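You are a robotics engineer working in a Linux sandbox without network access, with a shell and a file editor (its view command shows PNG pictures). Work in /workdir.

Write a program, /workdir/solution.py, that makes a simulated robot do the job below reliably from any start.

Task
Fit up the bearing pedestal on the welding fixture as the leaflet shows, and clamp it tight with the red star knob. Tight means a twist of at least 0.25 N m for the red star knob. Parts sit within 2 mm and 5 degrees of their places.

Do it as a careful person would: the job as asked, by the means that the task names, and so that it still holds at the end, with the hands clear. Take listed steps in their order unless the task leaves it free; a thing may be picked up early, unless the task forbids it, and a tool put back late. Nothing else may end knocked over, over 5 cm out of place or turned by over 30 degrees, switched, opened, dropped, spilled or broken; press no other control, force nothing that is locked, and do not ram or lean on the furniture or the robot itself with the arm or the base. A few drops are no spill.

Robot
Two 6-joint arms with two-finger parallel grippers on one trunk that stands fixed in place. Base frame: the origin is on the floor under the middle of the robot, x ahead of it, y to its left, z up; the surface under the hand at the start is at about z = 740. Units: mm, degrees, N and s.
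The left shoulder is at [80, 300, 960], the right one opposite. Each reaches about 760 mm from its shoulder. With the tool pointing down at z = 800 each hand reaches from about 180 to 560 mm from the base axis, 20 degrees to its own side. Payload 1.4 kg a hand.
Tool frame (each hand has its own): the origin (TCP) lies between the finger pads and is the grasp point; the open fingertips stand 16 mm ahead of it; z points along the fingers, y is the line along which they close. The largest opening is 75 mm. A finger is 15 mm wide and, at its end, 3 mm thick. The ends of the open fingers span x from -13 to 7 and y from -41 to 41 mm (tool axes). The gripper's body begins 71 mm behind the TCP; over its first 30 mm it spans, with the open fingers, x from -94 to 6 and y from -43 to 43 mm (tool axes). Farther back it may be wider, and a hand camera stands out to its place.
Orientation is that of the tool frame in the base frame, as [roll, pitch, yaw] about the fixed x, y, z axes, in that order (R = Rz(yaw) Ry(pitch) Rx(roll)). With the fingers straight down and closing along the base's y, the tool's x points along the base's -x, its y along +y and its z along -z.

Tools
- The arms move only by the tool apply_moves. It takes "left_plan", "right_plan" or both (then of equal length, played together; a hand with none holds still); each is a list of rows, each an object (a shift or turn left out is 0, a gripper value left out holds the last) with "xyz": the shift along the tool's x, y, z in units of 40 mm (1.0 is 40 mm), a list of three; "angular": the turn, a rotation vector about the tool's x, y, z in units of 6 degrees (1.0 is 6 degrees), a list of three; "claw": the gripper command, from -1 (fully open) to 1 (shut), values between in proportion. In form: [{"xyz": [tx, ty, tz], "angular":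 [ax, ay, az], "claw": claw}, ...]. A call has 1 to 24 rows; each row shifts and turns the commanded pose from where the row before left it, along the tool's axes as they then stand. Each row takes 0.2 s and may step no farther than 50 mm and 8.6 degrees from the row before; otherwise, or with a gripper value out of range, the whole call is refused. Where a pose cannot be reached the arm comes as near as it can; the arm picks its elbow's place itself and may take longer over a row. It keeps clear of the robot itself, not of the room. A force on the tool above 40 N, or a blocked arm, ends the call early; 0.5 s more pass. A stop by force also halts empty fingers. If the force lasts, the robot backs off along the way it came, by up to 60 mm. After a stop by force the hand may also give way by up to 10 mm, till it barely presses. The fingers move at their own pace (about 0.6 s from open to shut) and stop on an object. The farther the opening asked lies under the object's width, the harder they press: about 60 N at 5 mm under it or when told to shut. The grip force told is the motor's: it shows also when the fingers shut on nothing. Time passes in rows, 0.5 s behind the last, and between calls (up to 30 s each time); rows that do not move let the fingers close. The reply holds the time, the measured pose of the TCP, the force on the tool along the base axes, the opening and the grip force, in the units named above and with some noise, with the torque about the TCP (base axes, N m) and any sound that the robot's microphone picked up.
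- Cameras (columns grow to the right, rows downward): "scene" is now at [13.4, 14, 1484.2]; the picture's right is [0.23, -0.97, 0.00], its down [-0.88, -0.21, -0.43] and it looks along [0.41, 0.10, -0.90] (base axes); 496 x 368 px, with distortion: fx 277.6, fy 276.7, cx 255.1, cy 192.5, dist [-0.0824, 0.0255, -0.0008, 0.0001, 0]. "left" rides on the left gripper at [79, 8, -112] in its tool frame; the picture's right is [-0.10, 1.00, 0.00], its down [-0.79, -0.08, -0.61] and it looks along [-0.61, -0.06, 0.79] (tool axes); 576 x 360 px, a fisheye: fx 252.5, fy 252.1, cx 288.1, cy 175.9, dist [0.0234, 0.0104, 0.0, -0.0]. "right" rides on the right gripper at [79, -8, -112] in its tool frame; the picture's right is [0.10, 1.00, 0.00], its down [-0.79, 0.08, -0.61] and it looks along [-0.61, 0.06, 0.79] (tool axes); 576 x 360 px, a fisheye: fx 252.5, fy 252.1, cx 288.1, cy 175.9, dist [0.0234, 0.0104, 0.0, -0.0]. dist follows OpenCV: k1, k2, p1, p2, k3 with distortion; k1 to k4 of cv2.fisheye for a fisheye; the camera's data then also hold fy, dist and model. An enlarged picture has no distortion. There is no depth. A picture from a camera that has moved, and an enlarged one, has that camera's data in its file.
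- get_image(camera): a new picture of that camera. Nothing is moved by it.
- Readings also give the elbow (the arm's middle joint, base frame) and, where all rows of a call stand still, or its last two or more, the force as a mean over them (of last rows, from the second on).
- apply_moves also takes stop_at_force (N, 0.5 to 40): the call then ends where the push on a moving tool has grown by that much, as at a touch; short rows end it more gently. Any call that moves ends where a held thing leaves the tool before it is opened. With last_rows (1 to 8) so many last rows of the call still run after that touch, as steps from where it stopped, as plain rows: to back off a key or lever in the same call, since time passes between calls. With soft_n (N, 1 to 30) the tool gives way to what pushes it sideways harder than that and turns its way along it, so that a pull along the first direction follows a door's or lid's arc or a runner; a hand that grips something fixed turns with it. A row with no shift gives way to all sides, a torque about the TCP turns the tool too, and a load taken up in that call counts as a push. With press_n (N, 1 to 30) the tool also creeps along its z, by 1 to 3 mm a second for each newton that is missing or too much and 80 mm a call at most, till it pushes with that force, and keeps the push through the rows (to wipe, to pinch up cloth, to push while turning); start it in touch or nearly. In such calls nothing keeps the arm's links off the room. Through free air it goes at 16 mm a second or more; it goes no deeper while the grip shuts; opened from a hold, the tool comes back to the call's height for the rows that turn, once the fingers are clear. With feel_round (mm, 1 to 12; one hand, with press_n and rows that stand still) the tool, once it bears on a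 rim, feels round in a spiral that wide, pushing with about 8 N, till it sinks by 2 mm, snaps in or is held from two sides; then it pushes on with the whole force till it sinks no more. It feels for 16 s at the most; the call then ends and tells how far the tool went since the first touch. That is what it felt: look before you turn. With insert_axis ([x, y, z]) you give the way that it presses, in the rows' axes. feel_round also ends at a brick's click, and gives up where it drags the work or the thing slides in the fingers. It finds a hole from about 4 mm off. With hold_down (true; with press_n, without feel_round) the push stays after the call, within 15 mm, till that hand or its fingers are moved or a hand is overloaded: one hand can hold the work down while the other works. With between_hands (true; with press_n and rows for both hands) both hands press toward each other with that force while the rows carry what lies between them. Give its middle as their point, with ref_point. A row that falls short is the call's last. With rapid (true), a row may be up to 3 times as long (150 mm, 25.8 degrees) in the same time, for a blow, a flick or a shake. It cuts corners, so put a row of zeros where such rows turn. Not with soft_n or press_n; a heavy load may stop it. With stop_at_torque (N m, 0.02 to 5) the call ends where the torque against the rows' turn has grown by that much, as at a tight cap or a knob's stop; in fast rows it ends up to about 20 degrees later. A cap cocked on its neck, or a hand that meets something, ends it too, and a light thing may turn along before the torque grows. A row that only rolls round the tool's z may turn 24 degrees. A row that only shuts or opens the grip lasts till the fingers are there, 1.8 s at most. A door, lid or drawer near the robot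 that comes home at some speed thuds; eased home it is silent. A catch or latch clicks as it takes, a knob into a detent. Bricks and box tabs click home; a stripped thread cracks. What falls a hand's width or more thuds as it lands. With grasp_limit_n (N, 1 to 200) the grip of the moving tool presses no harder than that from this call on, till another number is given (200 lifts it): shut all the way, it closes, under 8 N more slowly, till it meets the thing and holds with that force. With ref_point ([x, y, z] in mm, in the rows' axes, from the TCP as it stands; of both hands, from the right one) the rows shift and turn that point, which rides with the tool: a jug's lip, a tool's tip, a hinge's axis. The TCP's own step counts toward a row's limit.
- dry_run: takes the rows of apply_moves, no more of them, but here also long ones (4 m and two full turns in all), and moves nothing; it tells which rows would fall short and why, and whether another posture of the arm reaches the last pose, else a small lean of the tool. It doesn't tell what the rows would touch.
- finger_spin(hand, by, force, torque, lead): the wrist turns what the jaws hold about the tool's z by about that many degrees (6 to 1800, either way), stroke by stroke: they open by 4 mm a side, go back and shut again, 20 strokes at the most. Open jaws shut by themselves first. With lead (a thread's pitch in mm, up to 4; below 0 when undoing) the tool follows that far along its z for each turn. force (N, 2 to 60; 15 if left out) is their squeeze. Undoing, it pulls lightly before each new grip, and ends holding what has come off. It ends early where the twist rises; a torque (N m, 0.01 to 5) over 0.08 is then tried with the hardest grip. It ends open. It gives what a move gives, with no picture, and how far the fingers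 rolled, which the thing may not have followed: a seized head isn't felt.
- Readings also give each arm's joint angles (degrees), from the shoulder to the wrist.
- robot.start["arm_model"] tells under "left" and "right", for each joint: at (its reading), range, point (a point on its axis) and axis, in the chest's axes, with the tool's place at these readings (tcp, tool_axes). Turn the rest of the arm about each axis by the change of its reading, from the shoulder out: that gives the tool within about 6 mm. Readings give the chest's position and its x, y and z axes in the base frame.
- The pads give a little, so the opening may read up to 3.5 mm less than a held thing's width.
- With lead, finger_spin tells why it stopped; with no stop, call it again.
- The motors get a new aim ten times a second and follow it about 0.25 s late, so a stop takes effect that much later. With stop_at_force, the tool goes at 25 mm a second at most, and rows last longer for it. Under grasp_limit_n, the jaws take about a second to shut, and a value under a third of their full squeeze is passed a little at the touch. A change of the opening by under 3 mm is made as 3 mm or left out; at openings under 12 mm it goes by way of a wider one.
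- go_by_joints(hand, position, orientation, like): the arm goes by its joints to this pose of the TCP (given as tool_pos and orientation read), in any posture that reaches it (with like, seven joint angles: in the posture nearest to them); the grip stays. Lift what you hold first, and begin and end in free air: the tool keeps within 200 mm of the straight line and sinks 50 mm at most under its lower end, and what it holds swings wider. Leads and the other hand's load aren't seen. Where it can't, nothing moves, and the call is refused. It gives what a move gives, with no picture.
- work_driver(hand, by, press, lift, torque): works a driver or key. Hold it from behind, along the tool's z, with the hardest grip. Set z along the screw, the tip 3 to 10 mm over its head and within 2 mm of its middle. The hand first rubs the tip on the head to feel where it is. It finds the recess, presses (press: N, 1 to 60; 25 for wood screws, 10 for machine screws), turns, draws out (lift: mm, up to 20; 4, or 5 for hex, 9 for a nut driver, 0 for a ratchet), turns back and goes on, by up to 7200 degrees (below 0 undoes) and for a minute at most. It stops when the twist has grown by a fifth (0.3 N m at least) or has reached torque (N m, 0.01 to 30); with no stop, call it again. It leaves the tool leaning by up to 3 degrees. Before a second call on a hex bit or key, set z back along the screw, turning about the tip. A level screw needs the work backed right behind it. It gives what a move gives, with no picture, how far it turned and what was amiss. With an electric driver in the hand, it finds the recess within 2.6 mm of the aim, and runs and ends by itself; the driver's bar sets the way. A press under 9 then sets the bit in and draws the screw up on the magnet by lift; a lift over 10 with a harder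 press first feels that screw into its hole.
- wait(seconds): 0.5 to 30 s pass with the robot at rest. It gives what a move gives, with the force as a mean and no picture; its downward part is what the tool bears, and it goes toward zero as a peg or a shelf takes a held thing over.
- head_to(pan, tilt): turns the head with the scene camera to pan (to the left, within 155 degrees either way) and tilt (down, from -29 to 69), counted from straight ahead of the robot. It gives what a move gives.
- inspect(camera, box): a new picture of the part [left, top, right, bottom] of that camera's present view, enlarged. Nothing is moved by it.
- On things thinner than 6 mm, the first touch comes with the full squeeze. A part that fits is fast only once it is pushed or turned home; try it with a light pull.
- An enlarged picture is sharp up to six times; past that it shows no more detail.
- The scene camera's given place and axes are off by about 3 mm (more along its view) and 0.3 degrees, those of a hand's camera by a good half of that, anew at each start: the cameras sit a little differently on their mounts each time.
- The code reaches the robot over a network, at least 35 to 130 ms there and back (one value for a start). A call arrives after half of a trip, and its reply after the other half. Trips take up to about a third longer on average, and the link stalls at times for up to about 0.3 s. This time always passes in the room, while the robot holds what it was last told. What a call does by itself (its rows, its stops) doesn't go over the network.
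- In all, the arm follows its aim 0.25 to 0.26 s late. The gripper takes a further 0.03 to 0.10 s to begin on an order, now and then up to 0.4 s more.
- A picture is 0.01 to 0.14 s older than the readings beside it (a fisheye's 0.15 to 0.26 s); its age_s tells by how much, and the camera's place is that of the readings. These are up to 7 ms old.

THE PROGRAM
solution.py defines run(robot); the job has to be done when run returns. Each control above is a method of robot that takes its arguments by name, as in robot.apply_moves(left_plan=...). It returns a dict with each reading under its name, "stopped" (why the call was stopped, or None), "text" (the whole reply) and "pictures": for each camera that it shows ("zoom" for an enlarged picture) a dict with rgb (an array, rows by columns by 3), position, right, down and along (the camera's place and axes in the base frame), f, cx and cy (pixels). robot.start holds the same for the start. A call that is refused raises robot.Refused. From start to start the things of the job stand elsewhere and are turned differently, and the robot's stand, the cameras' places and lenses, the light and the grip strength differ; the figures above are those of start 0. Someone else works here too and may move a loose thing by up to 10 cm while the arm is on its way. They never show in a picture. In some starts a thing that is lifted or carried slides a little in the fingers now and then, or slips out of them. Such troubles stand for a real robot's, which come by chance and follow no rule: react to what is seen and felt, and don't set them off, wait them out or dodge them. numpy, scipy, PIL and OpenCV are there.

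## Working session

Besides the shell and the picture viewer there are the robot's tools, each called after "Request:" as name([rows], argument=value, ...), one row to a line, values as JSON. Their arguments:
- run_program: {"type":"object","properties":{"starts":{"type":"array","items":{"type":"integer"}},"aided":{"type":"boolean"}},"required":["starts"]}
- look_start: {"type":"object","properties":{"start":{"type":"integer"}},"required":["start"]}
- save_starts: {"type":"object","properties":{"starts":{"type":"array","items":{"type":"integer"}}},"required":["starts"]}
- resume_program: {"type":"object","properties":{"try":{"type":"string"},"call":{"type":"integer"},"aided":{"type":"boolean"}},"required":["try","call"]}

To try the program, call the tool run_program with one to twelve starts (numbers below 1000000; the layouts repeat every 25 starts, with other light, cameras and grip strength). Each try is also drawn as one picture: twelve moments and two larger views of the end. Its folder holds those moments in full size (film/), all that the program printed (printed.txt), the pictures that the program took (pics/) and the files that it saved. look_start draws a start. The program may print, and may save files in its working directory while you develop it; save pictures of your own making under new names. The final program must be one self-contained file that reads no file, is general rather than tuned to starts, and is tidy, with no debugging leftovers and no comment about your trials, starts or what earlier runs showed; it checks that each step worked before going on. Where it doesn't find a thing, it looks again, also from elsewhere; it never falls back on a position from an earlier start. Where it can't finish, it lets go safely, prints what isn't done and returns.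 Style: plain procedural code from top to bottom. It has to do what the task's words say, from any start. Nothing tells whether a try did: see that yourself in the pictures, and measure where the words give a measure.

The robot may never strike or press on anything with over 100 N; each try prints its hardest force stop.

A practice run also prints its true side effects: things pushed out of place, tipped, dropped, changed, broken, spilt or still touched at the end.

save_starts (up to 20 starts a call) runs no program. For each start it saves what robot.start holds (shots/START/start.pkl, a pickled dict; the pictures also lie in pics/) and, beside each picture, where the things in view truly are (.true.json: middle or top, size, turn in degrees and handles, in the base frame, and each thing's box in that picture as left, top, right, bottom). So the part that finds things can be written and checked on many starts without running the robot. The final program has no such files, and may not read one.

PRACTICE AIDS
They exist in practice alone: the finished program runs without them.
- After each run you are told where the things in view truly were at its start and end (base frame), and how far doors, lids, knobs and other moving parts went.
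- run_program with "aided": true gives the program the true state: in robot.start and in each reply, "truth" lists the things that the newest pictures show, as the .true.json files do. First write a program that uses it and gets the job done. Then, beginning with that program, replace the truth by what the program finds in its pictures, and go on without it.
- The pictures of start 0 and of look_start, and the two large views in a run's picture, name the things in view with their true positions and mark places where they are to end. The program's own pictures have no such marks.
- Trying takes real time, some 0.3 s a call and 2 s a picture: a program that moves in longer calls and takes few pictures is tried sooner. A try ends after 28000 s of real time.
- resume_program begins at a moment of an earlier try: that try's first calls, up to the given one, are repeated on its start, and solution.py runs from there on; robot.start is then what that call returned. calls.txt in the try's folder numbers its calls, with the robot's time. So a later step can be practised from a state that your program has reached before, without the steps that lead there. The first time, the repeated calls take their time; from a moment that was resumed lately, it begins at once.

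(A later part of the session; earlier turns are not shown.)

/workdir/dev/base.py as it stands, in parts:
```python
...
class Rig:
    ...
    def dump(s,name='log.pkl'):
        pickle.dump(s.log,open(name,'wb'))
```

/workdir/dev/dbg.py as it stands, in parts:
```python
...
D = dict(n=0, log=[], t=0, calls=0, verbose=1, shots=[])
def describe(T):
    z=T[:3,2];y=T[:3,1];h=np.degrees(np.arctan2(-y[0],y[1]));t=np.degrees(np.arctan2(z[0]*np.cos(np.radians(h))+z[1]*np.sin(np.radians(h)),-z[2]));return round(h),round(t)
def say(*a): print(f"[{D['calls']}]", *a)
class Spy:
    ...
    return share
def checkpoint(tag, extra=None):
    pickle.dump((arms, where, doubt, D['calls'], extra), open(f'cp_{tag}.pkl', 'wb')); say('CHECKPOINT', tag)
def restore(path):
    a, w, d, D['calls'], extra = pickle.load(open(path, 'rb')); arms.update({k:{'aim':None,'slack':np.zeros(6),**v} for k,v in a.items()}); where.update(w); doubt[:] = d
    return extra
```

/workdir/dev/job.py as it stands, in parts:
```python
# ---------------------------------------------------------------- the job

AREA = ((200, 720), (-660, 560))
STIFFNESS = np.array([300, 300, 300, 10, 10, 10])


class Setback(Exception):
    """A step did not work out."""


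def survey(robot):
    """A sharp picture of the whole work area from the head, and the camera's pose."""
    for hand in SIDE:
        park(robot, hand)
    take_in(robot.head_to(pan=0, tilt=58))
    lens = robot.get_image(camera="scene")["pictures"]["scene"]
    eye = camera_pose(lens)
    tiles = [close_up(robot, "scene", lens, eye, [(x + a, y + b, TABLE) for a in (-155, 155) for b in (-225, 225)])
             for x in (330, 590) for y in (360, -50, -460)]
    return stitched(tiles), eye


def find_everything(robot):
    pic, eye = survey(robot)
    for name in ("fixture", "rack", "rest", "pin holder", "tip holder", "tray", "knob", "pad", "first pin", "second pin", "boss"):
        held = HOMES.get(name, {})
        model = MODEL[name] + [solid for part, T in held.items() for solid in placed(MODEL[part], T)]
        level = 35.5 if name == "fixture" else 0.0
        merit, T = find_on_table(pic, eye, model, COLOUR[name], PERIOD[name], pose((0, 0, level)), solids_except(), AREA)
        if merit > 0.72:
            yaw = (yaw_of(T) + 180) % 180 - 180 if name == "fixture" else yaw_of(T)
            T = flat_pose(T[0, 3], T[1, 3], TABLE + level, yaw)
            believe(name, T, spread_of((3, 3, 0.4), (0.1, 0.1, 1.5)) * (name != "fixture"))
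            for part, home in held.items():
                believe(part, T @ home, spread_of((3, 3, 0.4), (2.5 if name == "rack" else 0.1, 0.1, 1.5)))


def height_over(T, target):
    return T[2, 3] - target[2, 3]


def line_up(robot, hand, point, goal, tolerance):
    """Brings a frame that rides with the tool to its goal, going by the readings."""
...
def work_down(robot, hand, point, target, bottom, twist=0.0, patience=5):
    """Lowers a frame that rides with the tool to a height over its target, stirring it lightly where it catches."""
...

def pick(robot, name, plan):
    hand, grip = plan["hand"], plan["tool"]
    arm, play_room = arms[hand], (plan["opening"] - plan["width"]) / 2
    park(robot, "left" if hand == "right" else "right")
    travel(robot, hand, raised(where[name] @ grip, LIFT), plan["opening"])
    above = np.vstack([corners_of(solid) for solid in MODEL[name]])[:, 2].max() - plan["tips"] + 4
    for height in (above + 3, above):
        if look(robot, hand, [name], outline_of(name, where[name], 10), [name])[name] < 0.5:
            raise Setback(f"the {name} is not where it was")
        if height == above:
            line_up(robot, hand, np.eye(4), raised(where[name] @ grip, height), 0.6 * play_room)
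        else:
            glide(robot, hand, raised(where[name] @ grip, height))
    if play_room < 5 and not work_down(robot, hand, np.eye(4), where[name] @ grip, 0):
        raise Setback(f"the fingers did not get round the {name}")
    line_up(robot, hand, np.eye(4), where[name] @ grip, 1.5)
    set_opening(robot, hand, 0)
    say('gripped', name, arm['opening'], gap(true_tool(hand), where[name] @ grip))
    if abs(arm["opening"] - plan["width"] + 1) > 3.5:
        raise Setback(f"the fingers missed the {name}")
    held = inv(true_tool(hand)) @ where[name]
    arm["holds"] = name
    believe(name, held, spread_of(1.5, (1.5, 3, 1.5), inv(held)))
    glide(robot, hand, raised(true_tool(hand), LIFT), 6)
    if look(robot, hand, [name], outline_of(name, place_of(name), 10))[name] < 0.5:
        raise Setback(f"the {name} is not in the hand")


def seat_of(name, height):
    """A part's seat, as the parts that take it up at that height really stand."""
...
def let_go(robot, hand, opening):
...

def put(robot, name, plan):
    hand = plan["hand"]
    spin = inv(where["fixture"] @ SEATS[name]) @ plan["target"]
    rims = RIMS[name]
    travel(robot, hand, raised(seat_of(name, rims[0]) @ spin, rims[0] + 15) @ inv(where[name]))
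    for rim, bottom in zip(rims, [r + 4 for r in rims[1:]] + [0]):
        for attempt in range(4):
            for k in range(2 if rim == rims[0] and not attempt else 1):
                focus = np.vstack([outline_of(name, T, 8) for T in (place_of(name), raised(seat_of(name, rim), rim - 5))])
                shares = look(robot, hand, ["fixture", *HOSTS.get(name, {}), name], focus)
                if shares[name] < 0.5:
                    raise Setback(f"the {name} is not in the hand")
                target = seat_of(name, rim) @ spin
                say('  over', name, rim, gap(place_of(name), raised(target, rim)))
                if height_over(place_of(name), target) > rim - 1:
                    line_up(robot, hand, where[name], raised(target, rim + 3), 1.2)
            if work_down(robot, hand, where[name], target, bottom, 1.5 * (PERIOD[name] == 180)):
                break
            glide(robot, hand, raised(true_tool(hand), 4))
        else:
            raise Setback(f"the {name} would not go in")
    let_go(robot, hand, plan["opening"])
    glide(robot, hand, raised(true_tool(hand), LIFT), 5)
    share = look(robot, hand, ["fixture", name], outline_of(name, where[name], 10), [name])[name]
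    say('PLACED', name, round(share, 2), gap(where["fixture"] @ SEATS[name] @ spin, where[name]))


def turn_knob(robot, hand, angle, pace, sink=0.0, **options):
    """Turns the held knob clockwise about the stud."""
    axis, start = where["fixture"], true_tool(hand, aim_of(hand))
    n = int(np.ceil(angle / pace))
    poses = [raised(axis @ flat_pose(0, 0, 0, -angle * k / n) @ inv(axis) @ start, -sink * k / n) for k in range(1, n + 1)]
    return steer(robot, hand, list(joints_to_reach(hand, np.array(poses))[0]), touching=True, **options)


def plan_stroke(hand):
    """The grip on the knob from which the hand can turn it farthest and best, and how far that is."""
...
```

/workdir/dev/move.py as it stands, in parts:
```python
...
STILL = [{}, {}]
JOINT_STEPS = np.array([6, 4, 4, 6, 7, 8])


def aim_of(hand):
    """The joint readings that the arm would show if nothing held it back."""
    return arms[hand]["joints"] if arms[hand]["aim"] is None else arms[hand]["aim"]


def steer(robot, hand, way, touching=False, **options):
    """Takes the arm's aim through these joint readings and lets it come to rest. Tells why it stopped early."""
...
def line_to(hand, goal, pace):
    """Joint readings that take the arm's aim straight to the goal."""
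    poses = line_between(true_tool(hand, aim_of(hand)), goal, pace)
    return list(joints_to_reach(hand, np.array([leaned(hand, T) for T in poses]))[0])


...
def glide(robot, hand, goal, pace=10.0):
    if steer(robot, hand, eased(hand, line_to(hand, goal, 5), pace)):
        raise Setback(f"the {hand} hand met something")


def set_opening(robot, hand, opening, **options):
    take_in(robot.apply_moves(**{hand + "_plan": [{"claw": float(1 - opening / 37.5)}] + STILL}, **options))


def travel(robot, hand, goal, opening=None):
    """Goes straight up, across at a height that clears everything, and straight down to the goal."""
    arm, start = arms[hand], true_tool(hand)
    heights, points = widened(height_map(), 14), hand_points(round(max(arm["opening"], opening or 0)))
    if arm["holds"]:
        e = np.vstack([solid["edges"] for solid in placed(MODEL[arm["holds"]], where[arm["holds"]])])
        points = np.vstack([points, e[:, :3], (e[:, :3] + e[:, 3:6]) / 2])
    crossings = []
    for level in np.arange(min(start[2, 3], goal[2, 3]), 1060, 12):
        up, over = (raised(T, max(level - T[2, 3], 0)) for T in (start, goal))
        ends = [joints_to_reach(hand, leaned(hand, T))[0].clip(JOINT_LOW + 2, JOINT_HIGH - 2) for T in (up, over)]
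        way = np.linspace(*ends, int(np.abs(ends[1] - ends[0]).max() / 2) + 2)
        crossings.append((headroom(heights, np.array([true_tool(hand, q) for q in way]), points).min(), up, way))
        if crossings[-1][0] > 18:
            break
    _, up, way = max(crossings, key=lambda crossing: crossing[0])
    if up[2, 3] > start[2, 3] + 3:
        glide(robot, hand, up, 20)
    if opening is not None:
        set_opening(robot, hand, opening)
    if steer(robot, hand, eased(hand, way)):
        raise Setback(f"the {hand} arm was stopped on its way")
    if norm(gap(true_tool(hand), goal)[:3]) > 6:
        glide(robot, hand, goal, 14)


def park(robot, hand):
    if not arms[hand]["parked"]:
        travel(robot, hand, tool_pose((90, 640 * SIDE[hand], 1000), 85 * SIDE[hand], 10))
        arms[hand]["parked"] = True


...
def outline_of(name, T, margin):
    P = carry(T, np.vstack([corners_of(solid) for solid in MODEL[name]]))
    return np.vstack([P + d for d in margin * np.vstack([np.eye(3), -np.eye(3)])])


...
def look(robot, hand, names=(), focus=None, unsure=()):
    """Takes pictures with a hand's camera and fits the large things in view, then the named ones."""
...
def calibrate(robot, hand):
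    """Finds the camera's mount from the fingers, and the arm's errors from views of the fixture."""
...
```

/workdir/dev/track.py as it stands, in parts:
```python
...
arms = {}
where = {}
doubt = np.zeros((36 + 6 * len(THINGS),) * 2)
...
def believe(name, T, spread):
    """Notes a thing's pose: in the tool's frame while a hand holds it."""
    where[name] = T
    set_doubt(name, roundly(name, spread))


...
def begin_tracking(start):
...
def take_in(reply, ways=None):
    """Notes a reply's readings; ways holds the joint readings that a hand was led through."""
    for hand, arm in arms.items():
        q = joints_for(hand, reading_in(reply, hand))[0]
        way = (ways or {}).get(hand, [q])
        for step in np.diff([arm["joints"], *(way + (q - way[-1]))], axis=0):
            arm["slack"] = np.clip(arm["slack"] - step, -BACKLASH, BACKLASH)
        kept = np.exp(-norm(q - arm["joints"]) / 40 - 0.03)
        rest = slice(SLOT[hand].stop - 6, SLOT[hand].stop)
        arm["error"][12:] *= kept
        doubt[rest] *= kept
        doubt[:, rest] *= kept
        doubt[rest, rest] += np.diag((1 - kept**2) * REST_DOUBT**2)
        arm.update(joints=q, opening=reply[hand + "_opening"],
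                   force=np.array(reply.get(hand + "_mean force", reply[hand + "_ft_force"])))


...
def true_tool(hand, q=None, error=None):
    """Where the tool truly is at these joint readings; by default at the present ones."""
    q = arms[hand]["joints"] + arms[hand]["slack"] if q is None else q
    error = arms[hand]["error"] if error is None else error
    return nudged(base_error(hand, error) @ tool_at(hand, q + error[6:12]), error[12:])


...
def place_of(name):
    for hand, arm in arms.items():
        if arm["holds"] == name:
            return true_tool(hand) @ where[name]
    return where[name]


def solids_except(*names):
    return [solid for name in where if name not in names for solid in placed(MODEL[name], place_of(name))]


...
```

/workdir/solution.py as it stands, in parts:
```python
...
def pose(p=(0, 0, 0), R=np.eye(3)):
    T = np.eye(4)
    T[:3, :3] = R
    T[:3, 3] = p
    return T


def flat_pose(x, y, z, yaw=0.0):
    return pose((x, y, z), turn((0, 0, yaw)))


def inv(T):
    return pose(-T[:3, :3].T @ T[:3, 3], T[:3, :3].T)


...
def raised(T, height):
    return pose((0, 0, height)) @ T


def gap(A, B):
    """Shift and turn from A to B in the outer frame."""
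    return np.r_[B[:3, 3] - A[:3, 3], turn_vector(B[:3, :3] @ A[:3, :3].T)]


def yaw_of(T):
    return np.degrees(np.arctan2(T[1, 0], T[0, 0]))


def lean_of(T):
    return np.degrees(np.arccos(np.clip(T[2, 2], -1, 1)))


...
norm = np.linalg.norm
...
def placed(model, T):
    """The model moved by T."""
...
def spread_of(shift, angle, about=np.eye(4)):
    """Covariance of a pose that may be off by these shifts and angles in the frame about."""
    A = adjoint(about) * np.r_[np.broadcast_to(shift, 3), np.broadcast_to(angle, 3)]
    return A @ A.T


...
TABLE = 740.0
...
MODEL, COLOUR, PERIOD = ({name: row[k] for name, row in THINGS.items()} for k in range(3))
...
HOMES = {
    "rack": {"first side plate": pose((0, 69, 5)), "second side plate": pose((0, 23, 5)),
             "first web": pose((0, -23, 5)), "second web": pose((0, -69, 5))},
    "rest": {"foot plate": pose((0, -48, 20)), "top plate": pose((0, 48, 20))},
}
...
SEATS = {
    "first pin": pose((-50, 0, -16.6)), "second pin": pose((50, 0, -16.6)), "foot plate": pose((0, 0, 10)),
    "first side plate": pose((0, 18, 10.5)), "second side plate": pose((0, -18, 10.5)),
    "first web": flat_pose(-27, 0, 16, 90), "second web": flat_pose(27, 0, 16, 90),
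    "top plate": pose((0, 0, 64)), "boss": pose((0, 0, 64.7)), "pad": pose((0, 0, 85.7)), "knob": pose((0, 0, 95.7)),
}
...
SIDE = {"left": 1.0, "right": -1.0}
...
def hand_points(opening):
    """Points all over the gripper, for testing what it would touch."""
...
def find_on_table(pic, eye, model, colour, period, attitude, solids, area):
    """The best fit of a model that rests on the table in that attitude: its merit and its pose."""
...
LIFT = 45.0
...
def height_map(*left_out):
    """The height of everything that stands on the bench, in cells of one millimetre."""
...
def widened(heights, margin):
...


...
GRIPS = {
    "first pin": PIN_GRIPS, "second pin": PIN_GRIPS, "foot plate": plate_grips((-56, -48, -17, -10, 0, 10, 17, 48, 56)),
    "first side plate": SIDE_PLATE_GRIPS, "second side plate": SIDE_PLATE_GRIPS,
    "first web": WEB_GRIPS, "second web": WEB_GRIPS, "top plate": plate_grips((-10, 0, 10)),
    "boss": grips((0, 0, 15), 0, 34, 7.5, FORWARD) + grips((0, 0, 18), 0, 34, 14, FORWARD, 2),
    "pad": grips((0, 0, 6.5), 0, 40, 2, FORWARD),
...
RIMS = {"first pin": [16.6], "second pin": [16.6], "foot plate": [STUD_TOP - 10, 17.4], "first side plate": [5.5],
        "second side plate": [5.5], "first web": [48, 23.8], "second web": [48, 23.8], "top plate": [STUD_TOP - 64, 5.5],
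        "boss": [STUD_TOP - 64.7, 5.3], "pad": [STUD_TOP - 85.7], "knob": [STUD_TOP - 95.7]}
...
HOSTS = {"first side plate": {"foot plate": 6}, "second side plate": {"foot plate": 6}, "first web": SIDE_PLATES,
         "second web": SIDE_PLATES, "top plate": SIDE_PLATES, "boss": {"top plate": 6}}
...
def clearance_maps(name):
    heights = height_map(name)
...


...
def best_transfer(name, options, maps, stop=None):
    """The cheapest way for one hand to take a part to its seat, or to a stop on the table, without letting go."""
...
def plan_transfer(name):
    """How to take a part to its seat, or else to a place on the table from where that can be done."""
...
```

```bash
cd /workdir/dev; python3 - <<'P'
s=open('job.py').read()
a=s.index('def survey'); b=s.index('def height_over')
c=s.index('def put(robot')
head='''# ---------------------------------------------------------------- handling the parts

STIFFNESS = np.array([300, 300, 300, 10, 10, 10])


'''
body=s[b:c]
open('job.py','w').write(head+body+'''def line_up_over(robot, name, plan, rim, looks):
    """Brings a held part just over a rim on the way to its seat, and tells its pose in that seat."""
    hand = plan["hand"]
    spin = inv(where["fixture"] @ SEATS[name]) @ plan["target"]
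    for _ in range(looks):
        focus = np.vstack([outline_of(name, T, 8) for T in (place_of(name), raised(seat_of(name, rim), rim - 5))])
        if look(robot, hand, ["fixture", *HOSTS.get(name, {}), name], focus)[name] < 0.5:
            raise Setback(f"the {name} is not in the hand")
        target = seat_of(name, rim) @ spin
        say('  over', name, rim, gap(place_of(name), raised(target, rim)))
        if height_over(place_of(name), target) > rim - 1:
            line_up(robot, hand, where[name], raised(target, rim + 3), 1.2)
    return target


def withdraw(robot, hand, opening, others=()):
    """Lets go, rises, and looks at how the part and its neighbours stand."""
    name = arms[hand]["holds"]
    let_go(robot, hand, opening)
    glide(robot, hand, raised(true_tool(hand), LIFT), 5)
    names = [*others, name]
    shares = look(robot, hand, names, np.vstack([outline_of(n, where[n], 10) for n in names]), names)
    if shares[name] < 0.5:
        del where[name]
        raise Setback(f"the {name} is not where it was put")


def put_in(robot, name, plan):
    hand, rims = plan["hand"], RIMS[name]
    travel(robot, hand, raised(plan["target"], rims[0] + 15) @ inv(where[name]))
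    for rim, bottom in zip(rims, [r + 4 for r in rims[1:]] + [0]):
        for attempt in range(4):
            target = line_up_over(robot, name, plan, rim, 2 if rim == rims[0] and not attempt else 1)
            if work_down(robot, hand, where[name], target, bottom, 1.5 * (PERIOD[name] == 180)):
                break
            glide(robot, hand, raised(true_tool(hand), 4))
        else:
            raise Setback(f"the {name} would not go in")
    withdraw(robot, hand, plan["opening"], ["first side plate"] if name == "second side plate" else [])


def put_down(robot, name, plan):
    hand = plan["hand"]
    travel(robot, hand, raised(plan["target"], 20) @ inv(where[name]))
    look(robot, hand, [name], outline_of(name, place_of(name), 10))
    line_up(robot, hand, where[name], raised(plan["target"], 6), 3)
    work_down(robot, hand, where[name], plan["target"], -5, patience=0)
    withdraw(robot, hand, plan["opening"])
''')
knob=s[s.index('def turn_knob'):]
open('knob.py','w').write('''# ---------------------------------------------------------------- the knob

TWIST = 0.7


'''+knob+'''

def knob_height():
    return height_over(place_of("knob"), where["fixture"] @ SEATS["knob"])


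def start_knob(robot, plan):
    """Sets the knob on the stud and turns it till a light pull shows that the thread has taken."""
    hand, rim = plan["hand"], RIMS["knob"][0]
    for _ in range(5):
        travel(robot, hand, raised(plan["target"], rim + 12) @ inv(where["knob"]))
        target = line_up_over(robot, "knob", plan, rim, 2)
        work_down(robot, hand, where["knob"], target, 0, patience=0)
        say('  on stud', knob_height(), gap(place_of("knob"), target))
        turn_knob(robot, hand, 60, 4, 1.0)
        low = knob_height()
        steer(robot, hand, line_to(hand, raised(true_tool(hand), 6), 2))
        say('  turned', low, 'pulled', knob_height(), arms[hand]['force'])
        if low < rim and knob_height() < low + 3:
            return
    raise Setback("the knob's thread would not take")


def screw_down(robot, hand):
    """Turns the knob, stroke by stroke, till it is down and tight."""
    arm = arms[hand]
    for stroke in range(45):
        let_go(robot, hand, 66)
        where["knob"] = flat_pose(*where["fixture"][:2, 3], where["knob"][2, 3], yaw_of(where["knob"]))
        plan = plan_stroke(hand)
        glide(robot, hand, where["knob"] @ plan["tool"])
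        if stroke % 2 == 0 or knob_height() < 2:
            if look(robot, hand, ["fixture", "knob"], outline_of("knob", where["knob"], 10), ["knob"])["knob"] < 0.5:
                del where["knob"]
                raise Setback("the knob is not on the stud")
        line_up(robot, hand, np.eye(4), where["knob"] @ plan["tool"], 1.5)
        low = knob_height() < 2
        say('  stroke', stroke, 'h', round(knob_height(), 2), describe(true_tool(hand)), plan['angle'])
        take_hold(robot, "knob", plan)
        stopped = turn_knob(robot, hand, plan["angle"], 2.5 if low else 6, plan["angle"] / 240, stop_at_torque=0.35)
        if stopped and low and tighten(robot, hand):
            return
    raise Setback("the knob would not come tight")


def tighten(robot, hand):
    """Turns on in small steps. Tells whether the knob holds against a firm twist and lags behind the aim."""
    arm, firm = arms[hand], 0
    for _ in range(12):
        turn_knob(robot, hand, 3, 1)
        lag = gap(true_tool(hand, aim_of(hand)), true_tool(hand))[5]
        say('    twist', arm['torque'], 'lag', round(lag, 1))
        firm = firm + 1 if arm["torque"][2] > TWIST and lag > 2.5 else 0
        if firm == 2:
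            return True
    return False
''')
j=open('job.py').read()
old=j[j.index('    set_opening(robot, hand, 0)\n    say(\'gripped'):j.index('    glide(robot, hand, raised(true_tool(hand), LIFT), 6)')]
j=j.replace(old,'    take_hold(robot, name, plan)\n')
j=j.replace('def pick(robot','''def take_hold(robot, name, plan):
    hand, arm = plan["hand"], arms[plan["hand"]]
    set_opening(robot, hand, 0)
    say('gripped', name, arm['opening'], gap(true_tool(hand), where[name] @ plan["tool"]))
    if abs(arm["opening"] - plan["width"] + 1) > 3.5:
        raise Setback(f"the fingers missed the {name}")
    held = inv(true_tool(hand)) @ where[name]
    arm.update(holds=name, width=arm["opening"])
    believe(name, held, spread_of(1.5, (1.5, 3, 1.5), inv(held)))


def pick(robot''')
j=j.replace('''    arm, play_room = arms[hand], (plan["opening"] - plan["width"]) / 2
''','''    play_room = (plan["opening"] - plan["width"]) / 2
''')
j=j.replace('''[name])[name] < 0.5:
            raise Setback(f"the {name} is not where it was")''','''[name])[name] < 0.5:
            del where[name]
            raise Setback(f"the {name} is not where it was")''')
open('job.py','w').write(j)

open('seek.py','w').write('''# ---------------------------------------------------------------- looking for things

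AREA = ((200, 720), (-660, 560))
FIXTURE_HEIGHT = 35.5


'''+s[a:s.index('def find_everything')]+'''def spot(name, pic, eye):
    """Looks for a thing in a picture and notes where it stands, with the plates that wait in it."""
    waiting = {part: home for part, home in HOMES.get(name, {}).items() if part not in where}
    model = MODEL[name] + [solid for part, home in waiting.items() for solid in placed(MODEL[part], home)]
    level = FIXTURE_HEIGHT if name == "fixture" else 0.0
    merit, T = find_on_table(pic, eye, model, COLOUR[name], PERIOD[name], pose((0, 0, level)), solids_except(), AREA)
    say('spot', name, round(merit, 2), None if T is None else np.r_[T[:3, 3], yaw_of(T)])
    if merit > 0.72:
        yaw = (yaw_of(T) + 180) % 180 - 180 if name == "fixture" else yaw_of(T)
        T = flat_pose(T[0, 3], T[1, 3], TABLE + level, yaw)
        believe(name, T, spread_of((3, 3, 0.4), (0.1, 0.1, 1.5)) * (name != "fixture"))
        for part, home in waiting.items():
            believe(part, T @ home, spread_of((3, 3, 0.4), (2.5 if name == "rack" else 0.1, 0.1, 1.5)))


def find_everything(robot):
    pic, eye = survey(robot)
    for name in ("fixture", "rack", "rest", "pin holder", "tip holder", "tray", "knob", "pad", "first pin", "second pin", "boss"):
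        spot(name, pic, eye)


def seek(robot, name):
    pic, eye = survey(robot)
    spot(name, pic, eye)
    if name not in where:
        raise Setback(f"the {name} is nowhere to be seen")
''')
open('top.py','w').write('''# ---------------------------------------------------------------- the job

fitted = []


def seated(name):
    """Whether a part was last seen sitting in its place."""
    if name not in where:
        return False
    miss = inv(where["fixture"] @ SEATS[name]) @ place_of(name)
    askew = abs((yaw_of(miss) + 90) % 180 - 90) if PERIOD[name] == 180 else 0.0
    say('SEATED?', name, miss[:3, 3], round(lean_of(miss), 1), round(askew, 1))
    return norm(miss[:2, 3]) < 3 and abs(miss[2, 3]) < 1.8 and max(lean_of(miss), askew) < 4


def share_out_pins():
    """Gives each pin the hole that it is easier to take it to."""
    pins, costs = ("first pin", "second pin"), []
    for _ in range(2):
        costs.append(sum(min(best_transfer(pin, GRIPS[pin], clearance_maps(pin))["cost"], 50) for pin in pins))
        if len(costs) == 1 or costs[0] < costs[1]:
            where[pins[0]], where[pins[1]] = where[pins[1]], where[pins[0]]


def fit(robot, name):
    """Takes a part to its place, or a step nearer to it."""
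    if name not in where:
        seek(robot, name)
    plan = plan_transfer(name)
    if not np.isfinite(plan["cost"]):
        raise Setback(f"the {name} cannot be reached")
    say('PLAN', name, plan['hand'], describe(where[name] @ plan['tool']), describe(plan['target'] @ plan['tool']), round(plan['cost'], 1), plan['tips'], plan['opening'], plan['direct'], where[name][:3, 3])
    pick(robot, name, plan)
    if not plan["direct"]:
        put_down(robot, name, plan)
    elif name == "knob":
        start_knob(robot, plan)
        screw_down(robot, plan["hand"])
        withdraw(robot, plan["hand"], 66)
        fitted.append(name)
    else:
        put_in(robot, name, plan)
        if not seated(name):
            raise Setback(f"the {name} does not sit right")
        fitted.append(name)
        if name == "second side plate" and not seated("first side plate"):
            fitted.remove("first side plate")


def free_hands(robot):
    """After a setback: sets down what is still held, and lifts the hands clear."""
    for hand, arm in arms.items():
        name = arm["holds"]
        if name and arm["opening"] < arm["width"] - 3:
            arm["holds"] = None
            del where[name]
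        elif name:
            raise Setback("still holding")
        if not arm["parked"]:
            set_opening(robot, hand, min(arm["opening"] + 6, 75))
            glide(robot, hand, raised(true_tool(hand), LIFT), 6)


def assemble(robot):
    for _ in range(30):
        name = next((name for name in SEATS if name not in fitted), None)
        if name is None:
            return
        try:
            fit(robot, name)
        except Setback as setback:
            print(f"Trying again: {setback}.")
            free_hands(robot)


def run(robot):
    begin_tracking(robot.start)
    try:
        find_everything(robot)
        for hand in SIDE:
            calibrate(robot, hand)
            park(robot, hand)
        if "first pin" in where and "second pin" in where:
            share_out_pins()
        assemble(robot)
        for hand in SIDE:
            park(robot, hand)
    except (Setback, robot.Refused) as setback:
        print(f"Giving up: {setback}.")
    print("Not done:", [name for name in SEATS if name not in fitted])
''')
m=open('move.py').read()
m=m.replace('''JOINT_STEPS = np.array([6, 4, 4, 6, 7, 8])
''','''JOINT_STEPS = np.array([6, 4, 4, 6, 7, 8])


class Setback(Exception):
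    """A step did not work out."""
''')
m=m.replace("heights, points = widened(height_map(), 14), hand_points(round(max(arm[\"opening\"], opening or 0)))","heights = np.maximum(widened(height_map(), 14), TABLE + 50)\n    points = hand_points(round(max(arm[\"opening\"], opening or 0)))")
open('move.py','w').write(m)
t=open('track.py').read()
t=t.replace('''arm.update(joints=q, opening=reply[hand + "_opening"],
''','''arm.update(joints=q, opening=reply[hand + "_opening"], torque=np.array(reply[hand + "_torque"]),
''')
open('track.py','w').write(t)
d=open('dbg.py').read()
d=d[:d.index('def checkpoint')]+'''def checkpoint(tag, extra=None):
    pickle.dump((arms, where, doubt, D['calls'], list(fitted)), open(f'cp_{D["calls"]}.pkl', 'wb')); say('CHECKPOINT', tag, 't', round(D['moved']['t']), 'real', round(time.time() - D['t0']))
def restore(path):
    a, w, d, D['calls'], f = pickle.load(open(path, 'rb')); arms.update(a); where.update(w); doubt[:] = d; fitted[:] = f
D['t0'] = time.time()
_fit = fit
def fit(robot, name):
    if 'moved' in D: checkpoint(name)
    D['fails'] = D.get('fails', 0) + 1
    if D['fails'] > 2 * len(fitted) + 6 + D.get('spare', 0): raise SystemError('too many')
    return _fit(robot, name)
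_survey = survey
def survey(robot):
    pic, eye = _survey(robot); pickle.dump((pic, eye, dict(where)), open(f'survey_{D["calls"]}.pkl', 'wb')); return pic, eye
_run = run
def run(robot):
    robot = Spy(robot)
    try:
        if RESUME:
            restore(RESUME); assemble(robot)
            for hand in SIDE: park(robot, hand)
        else: _run(robot)
    except SystemError as e: print('ABORT', e)
    print('\\n' * 30, 'END', D['calls'], 'real', round(time.time() - D['t0']), 'fitted', len(fitted))
RESUME = None
'''
open('dbg.py','w').write(d)
P
cat > /workdir/build.sh <<'E'
#!/bin/bash
# no argument: the clean file. With "dev" or a file: debug wrappers (and that file) appended.
cd /workdir/dev
python3 - "$1" <<'P'
import re,sys,os,ast
s=''.join(open(f'/workdir/dev/{f}.py').read().rstrip()+'\n\n\n' for f in 'head geo edge models kin track find plan move seek job knob top'.split()).strip()+'\n'
a=sys.argv[1]
if a:
    s+=open('dbg.py').read()+(open(a).read() if os.path.exists(a) else '')
else:
    s=re.sub(r'(?m)^\s*?say\(.*\n','',s)
ast.parse(s)
open('/workdir/solution.py','w').write(s)
P
E
cd /workdir; ./build.sh dev; python3 -m pyflakes solution.py 2>&1 | head; git status 2>&1 | head -1
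```

```text
python3.13: No module named pyflakes
bash: line 528: git: command not found
```

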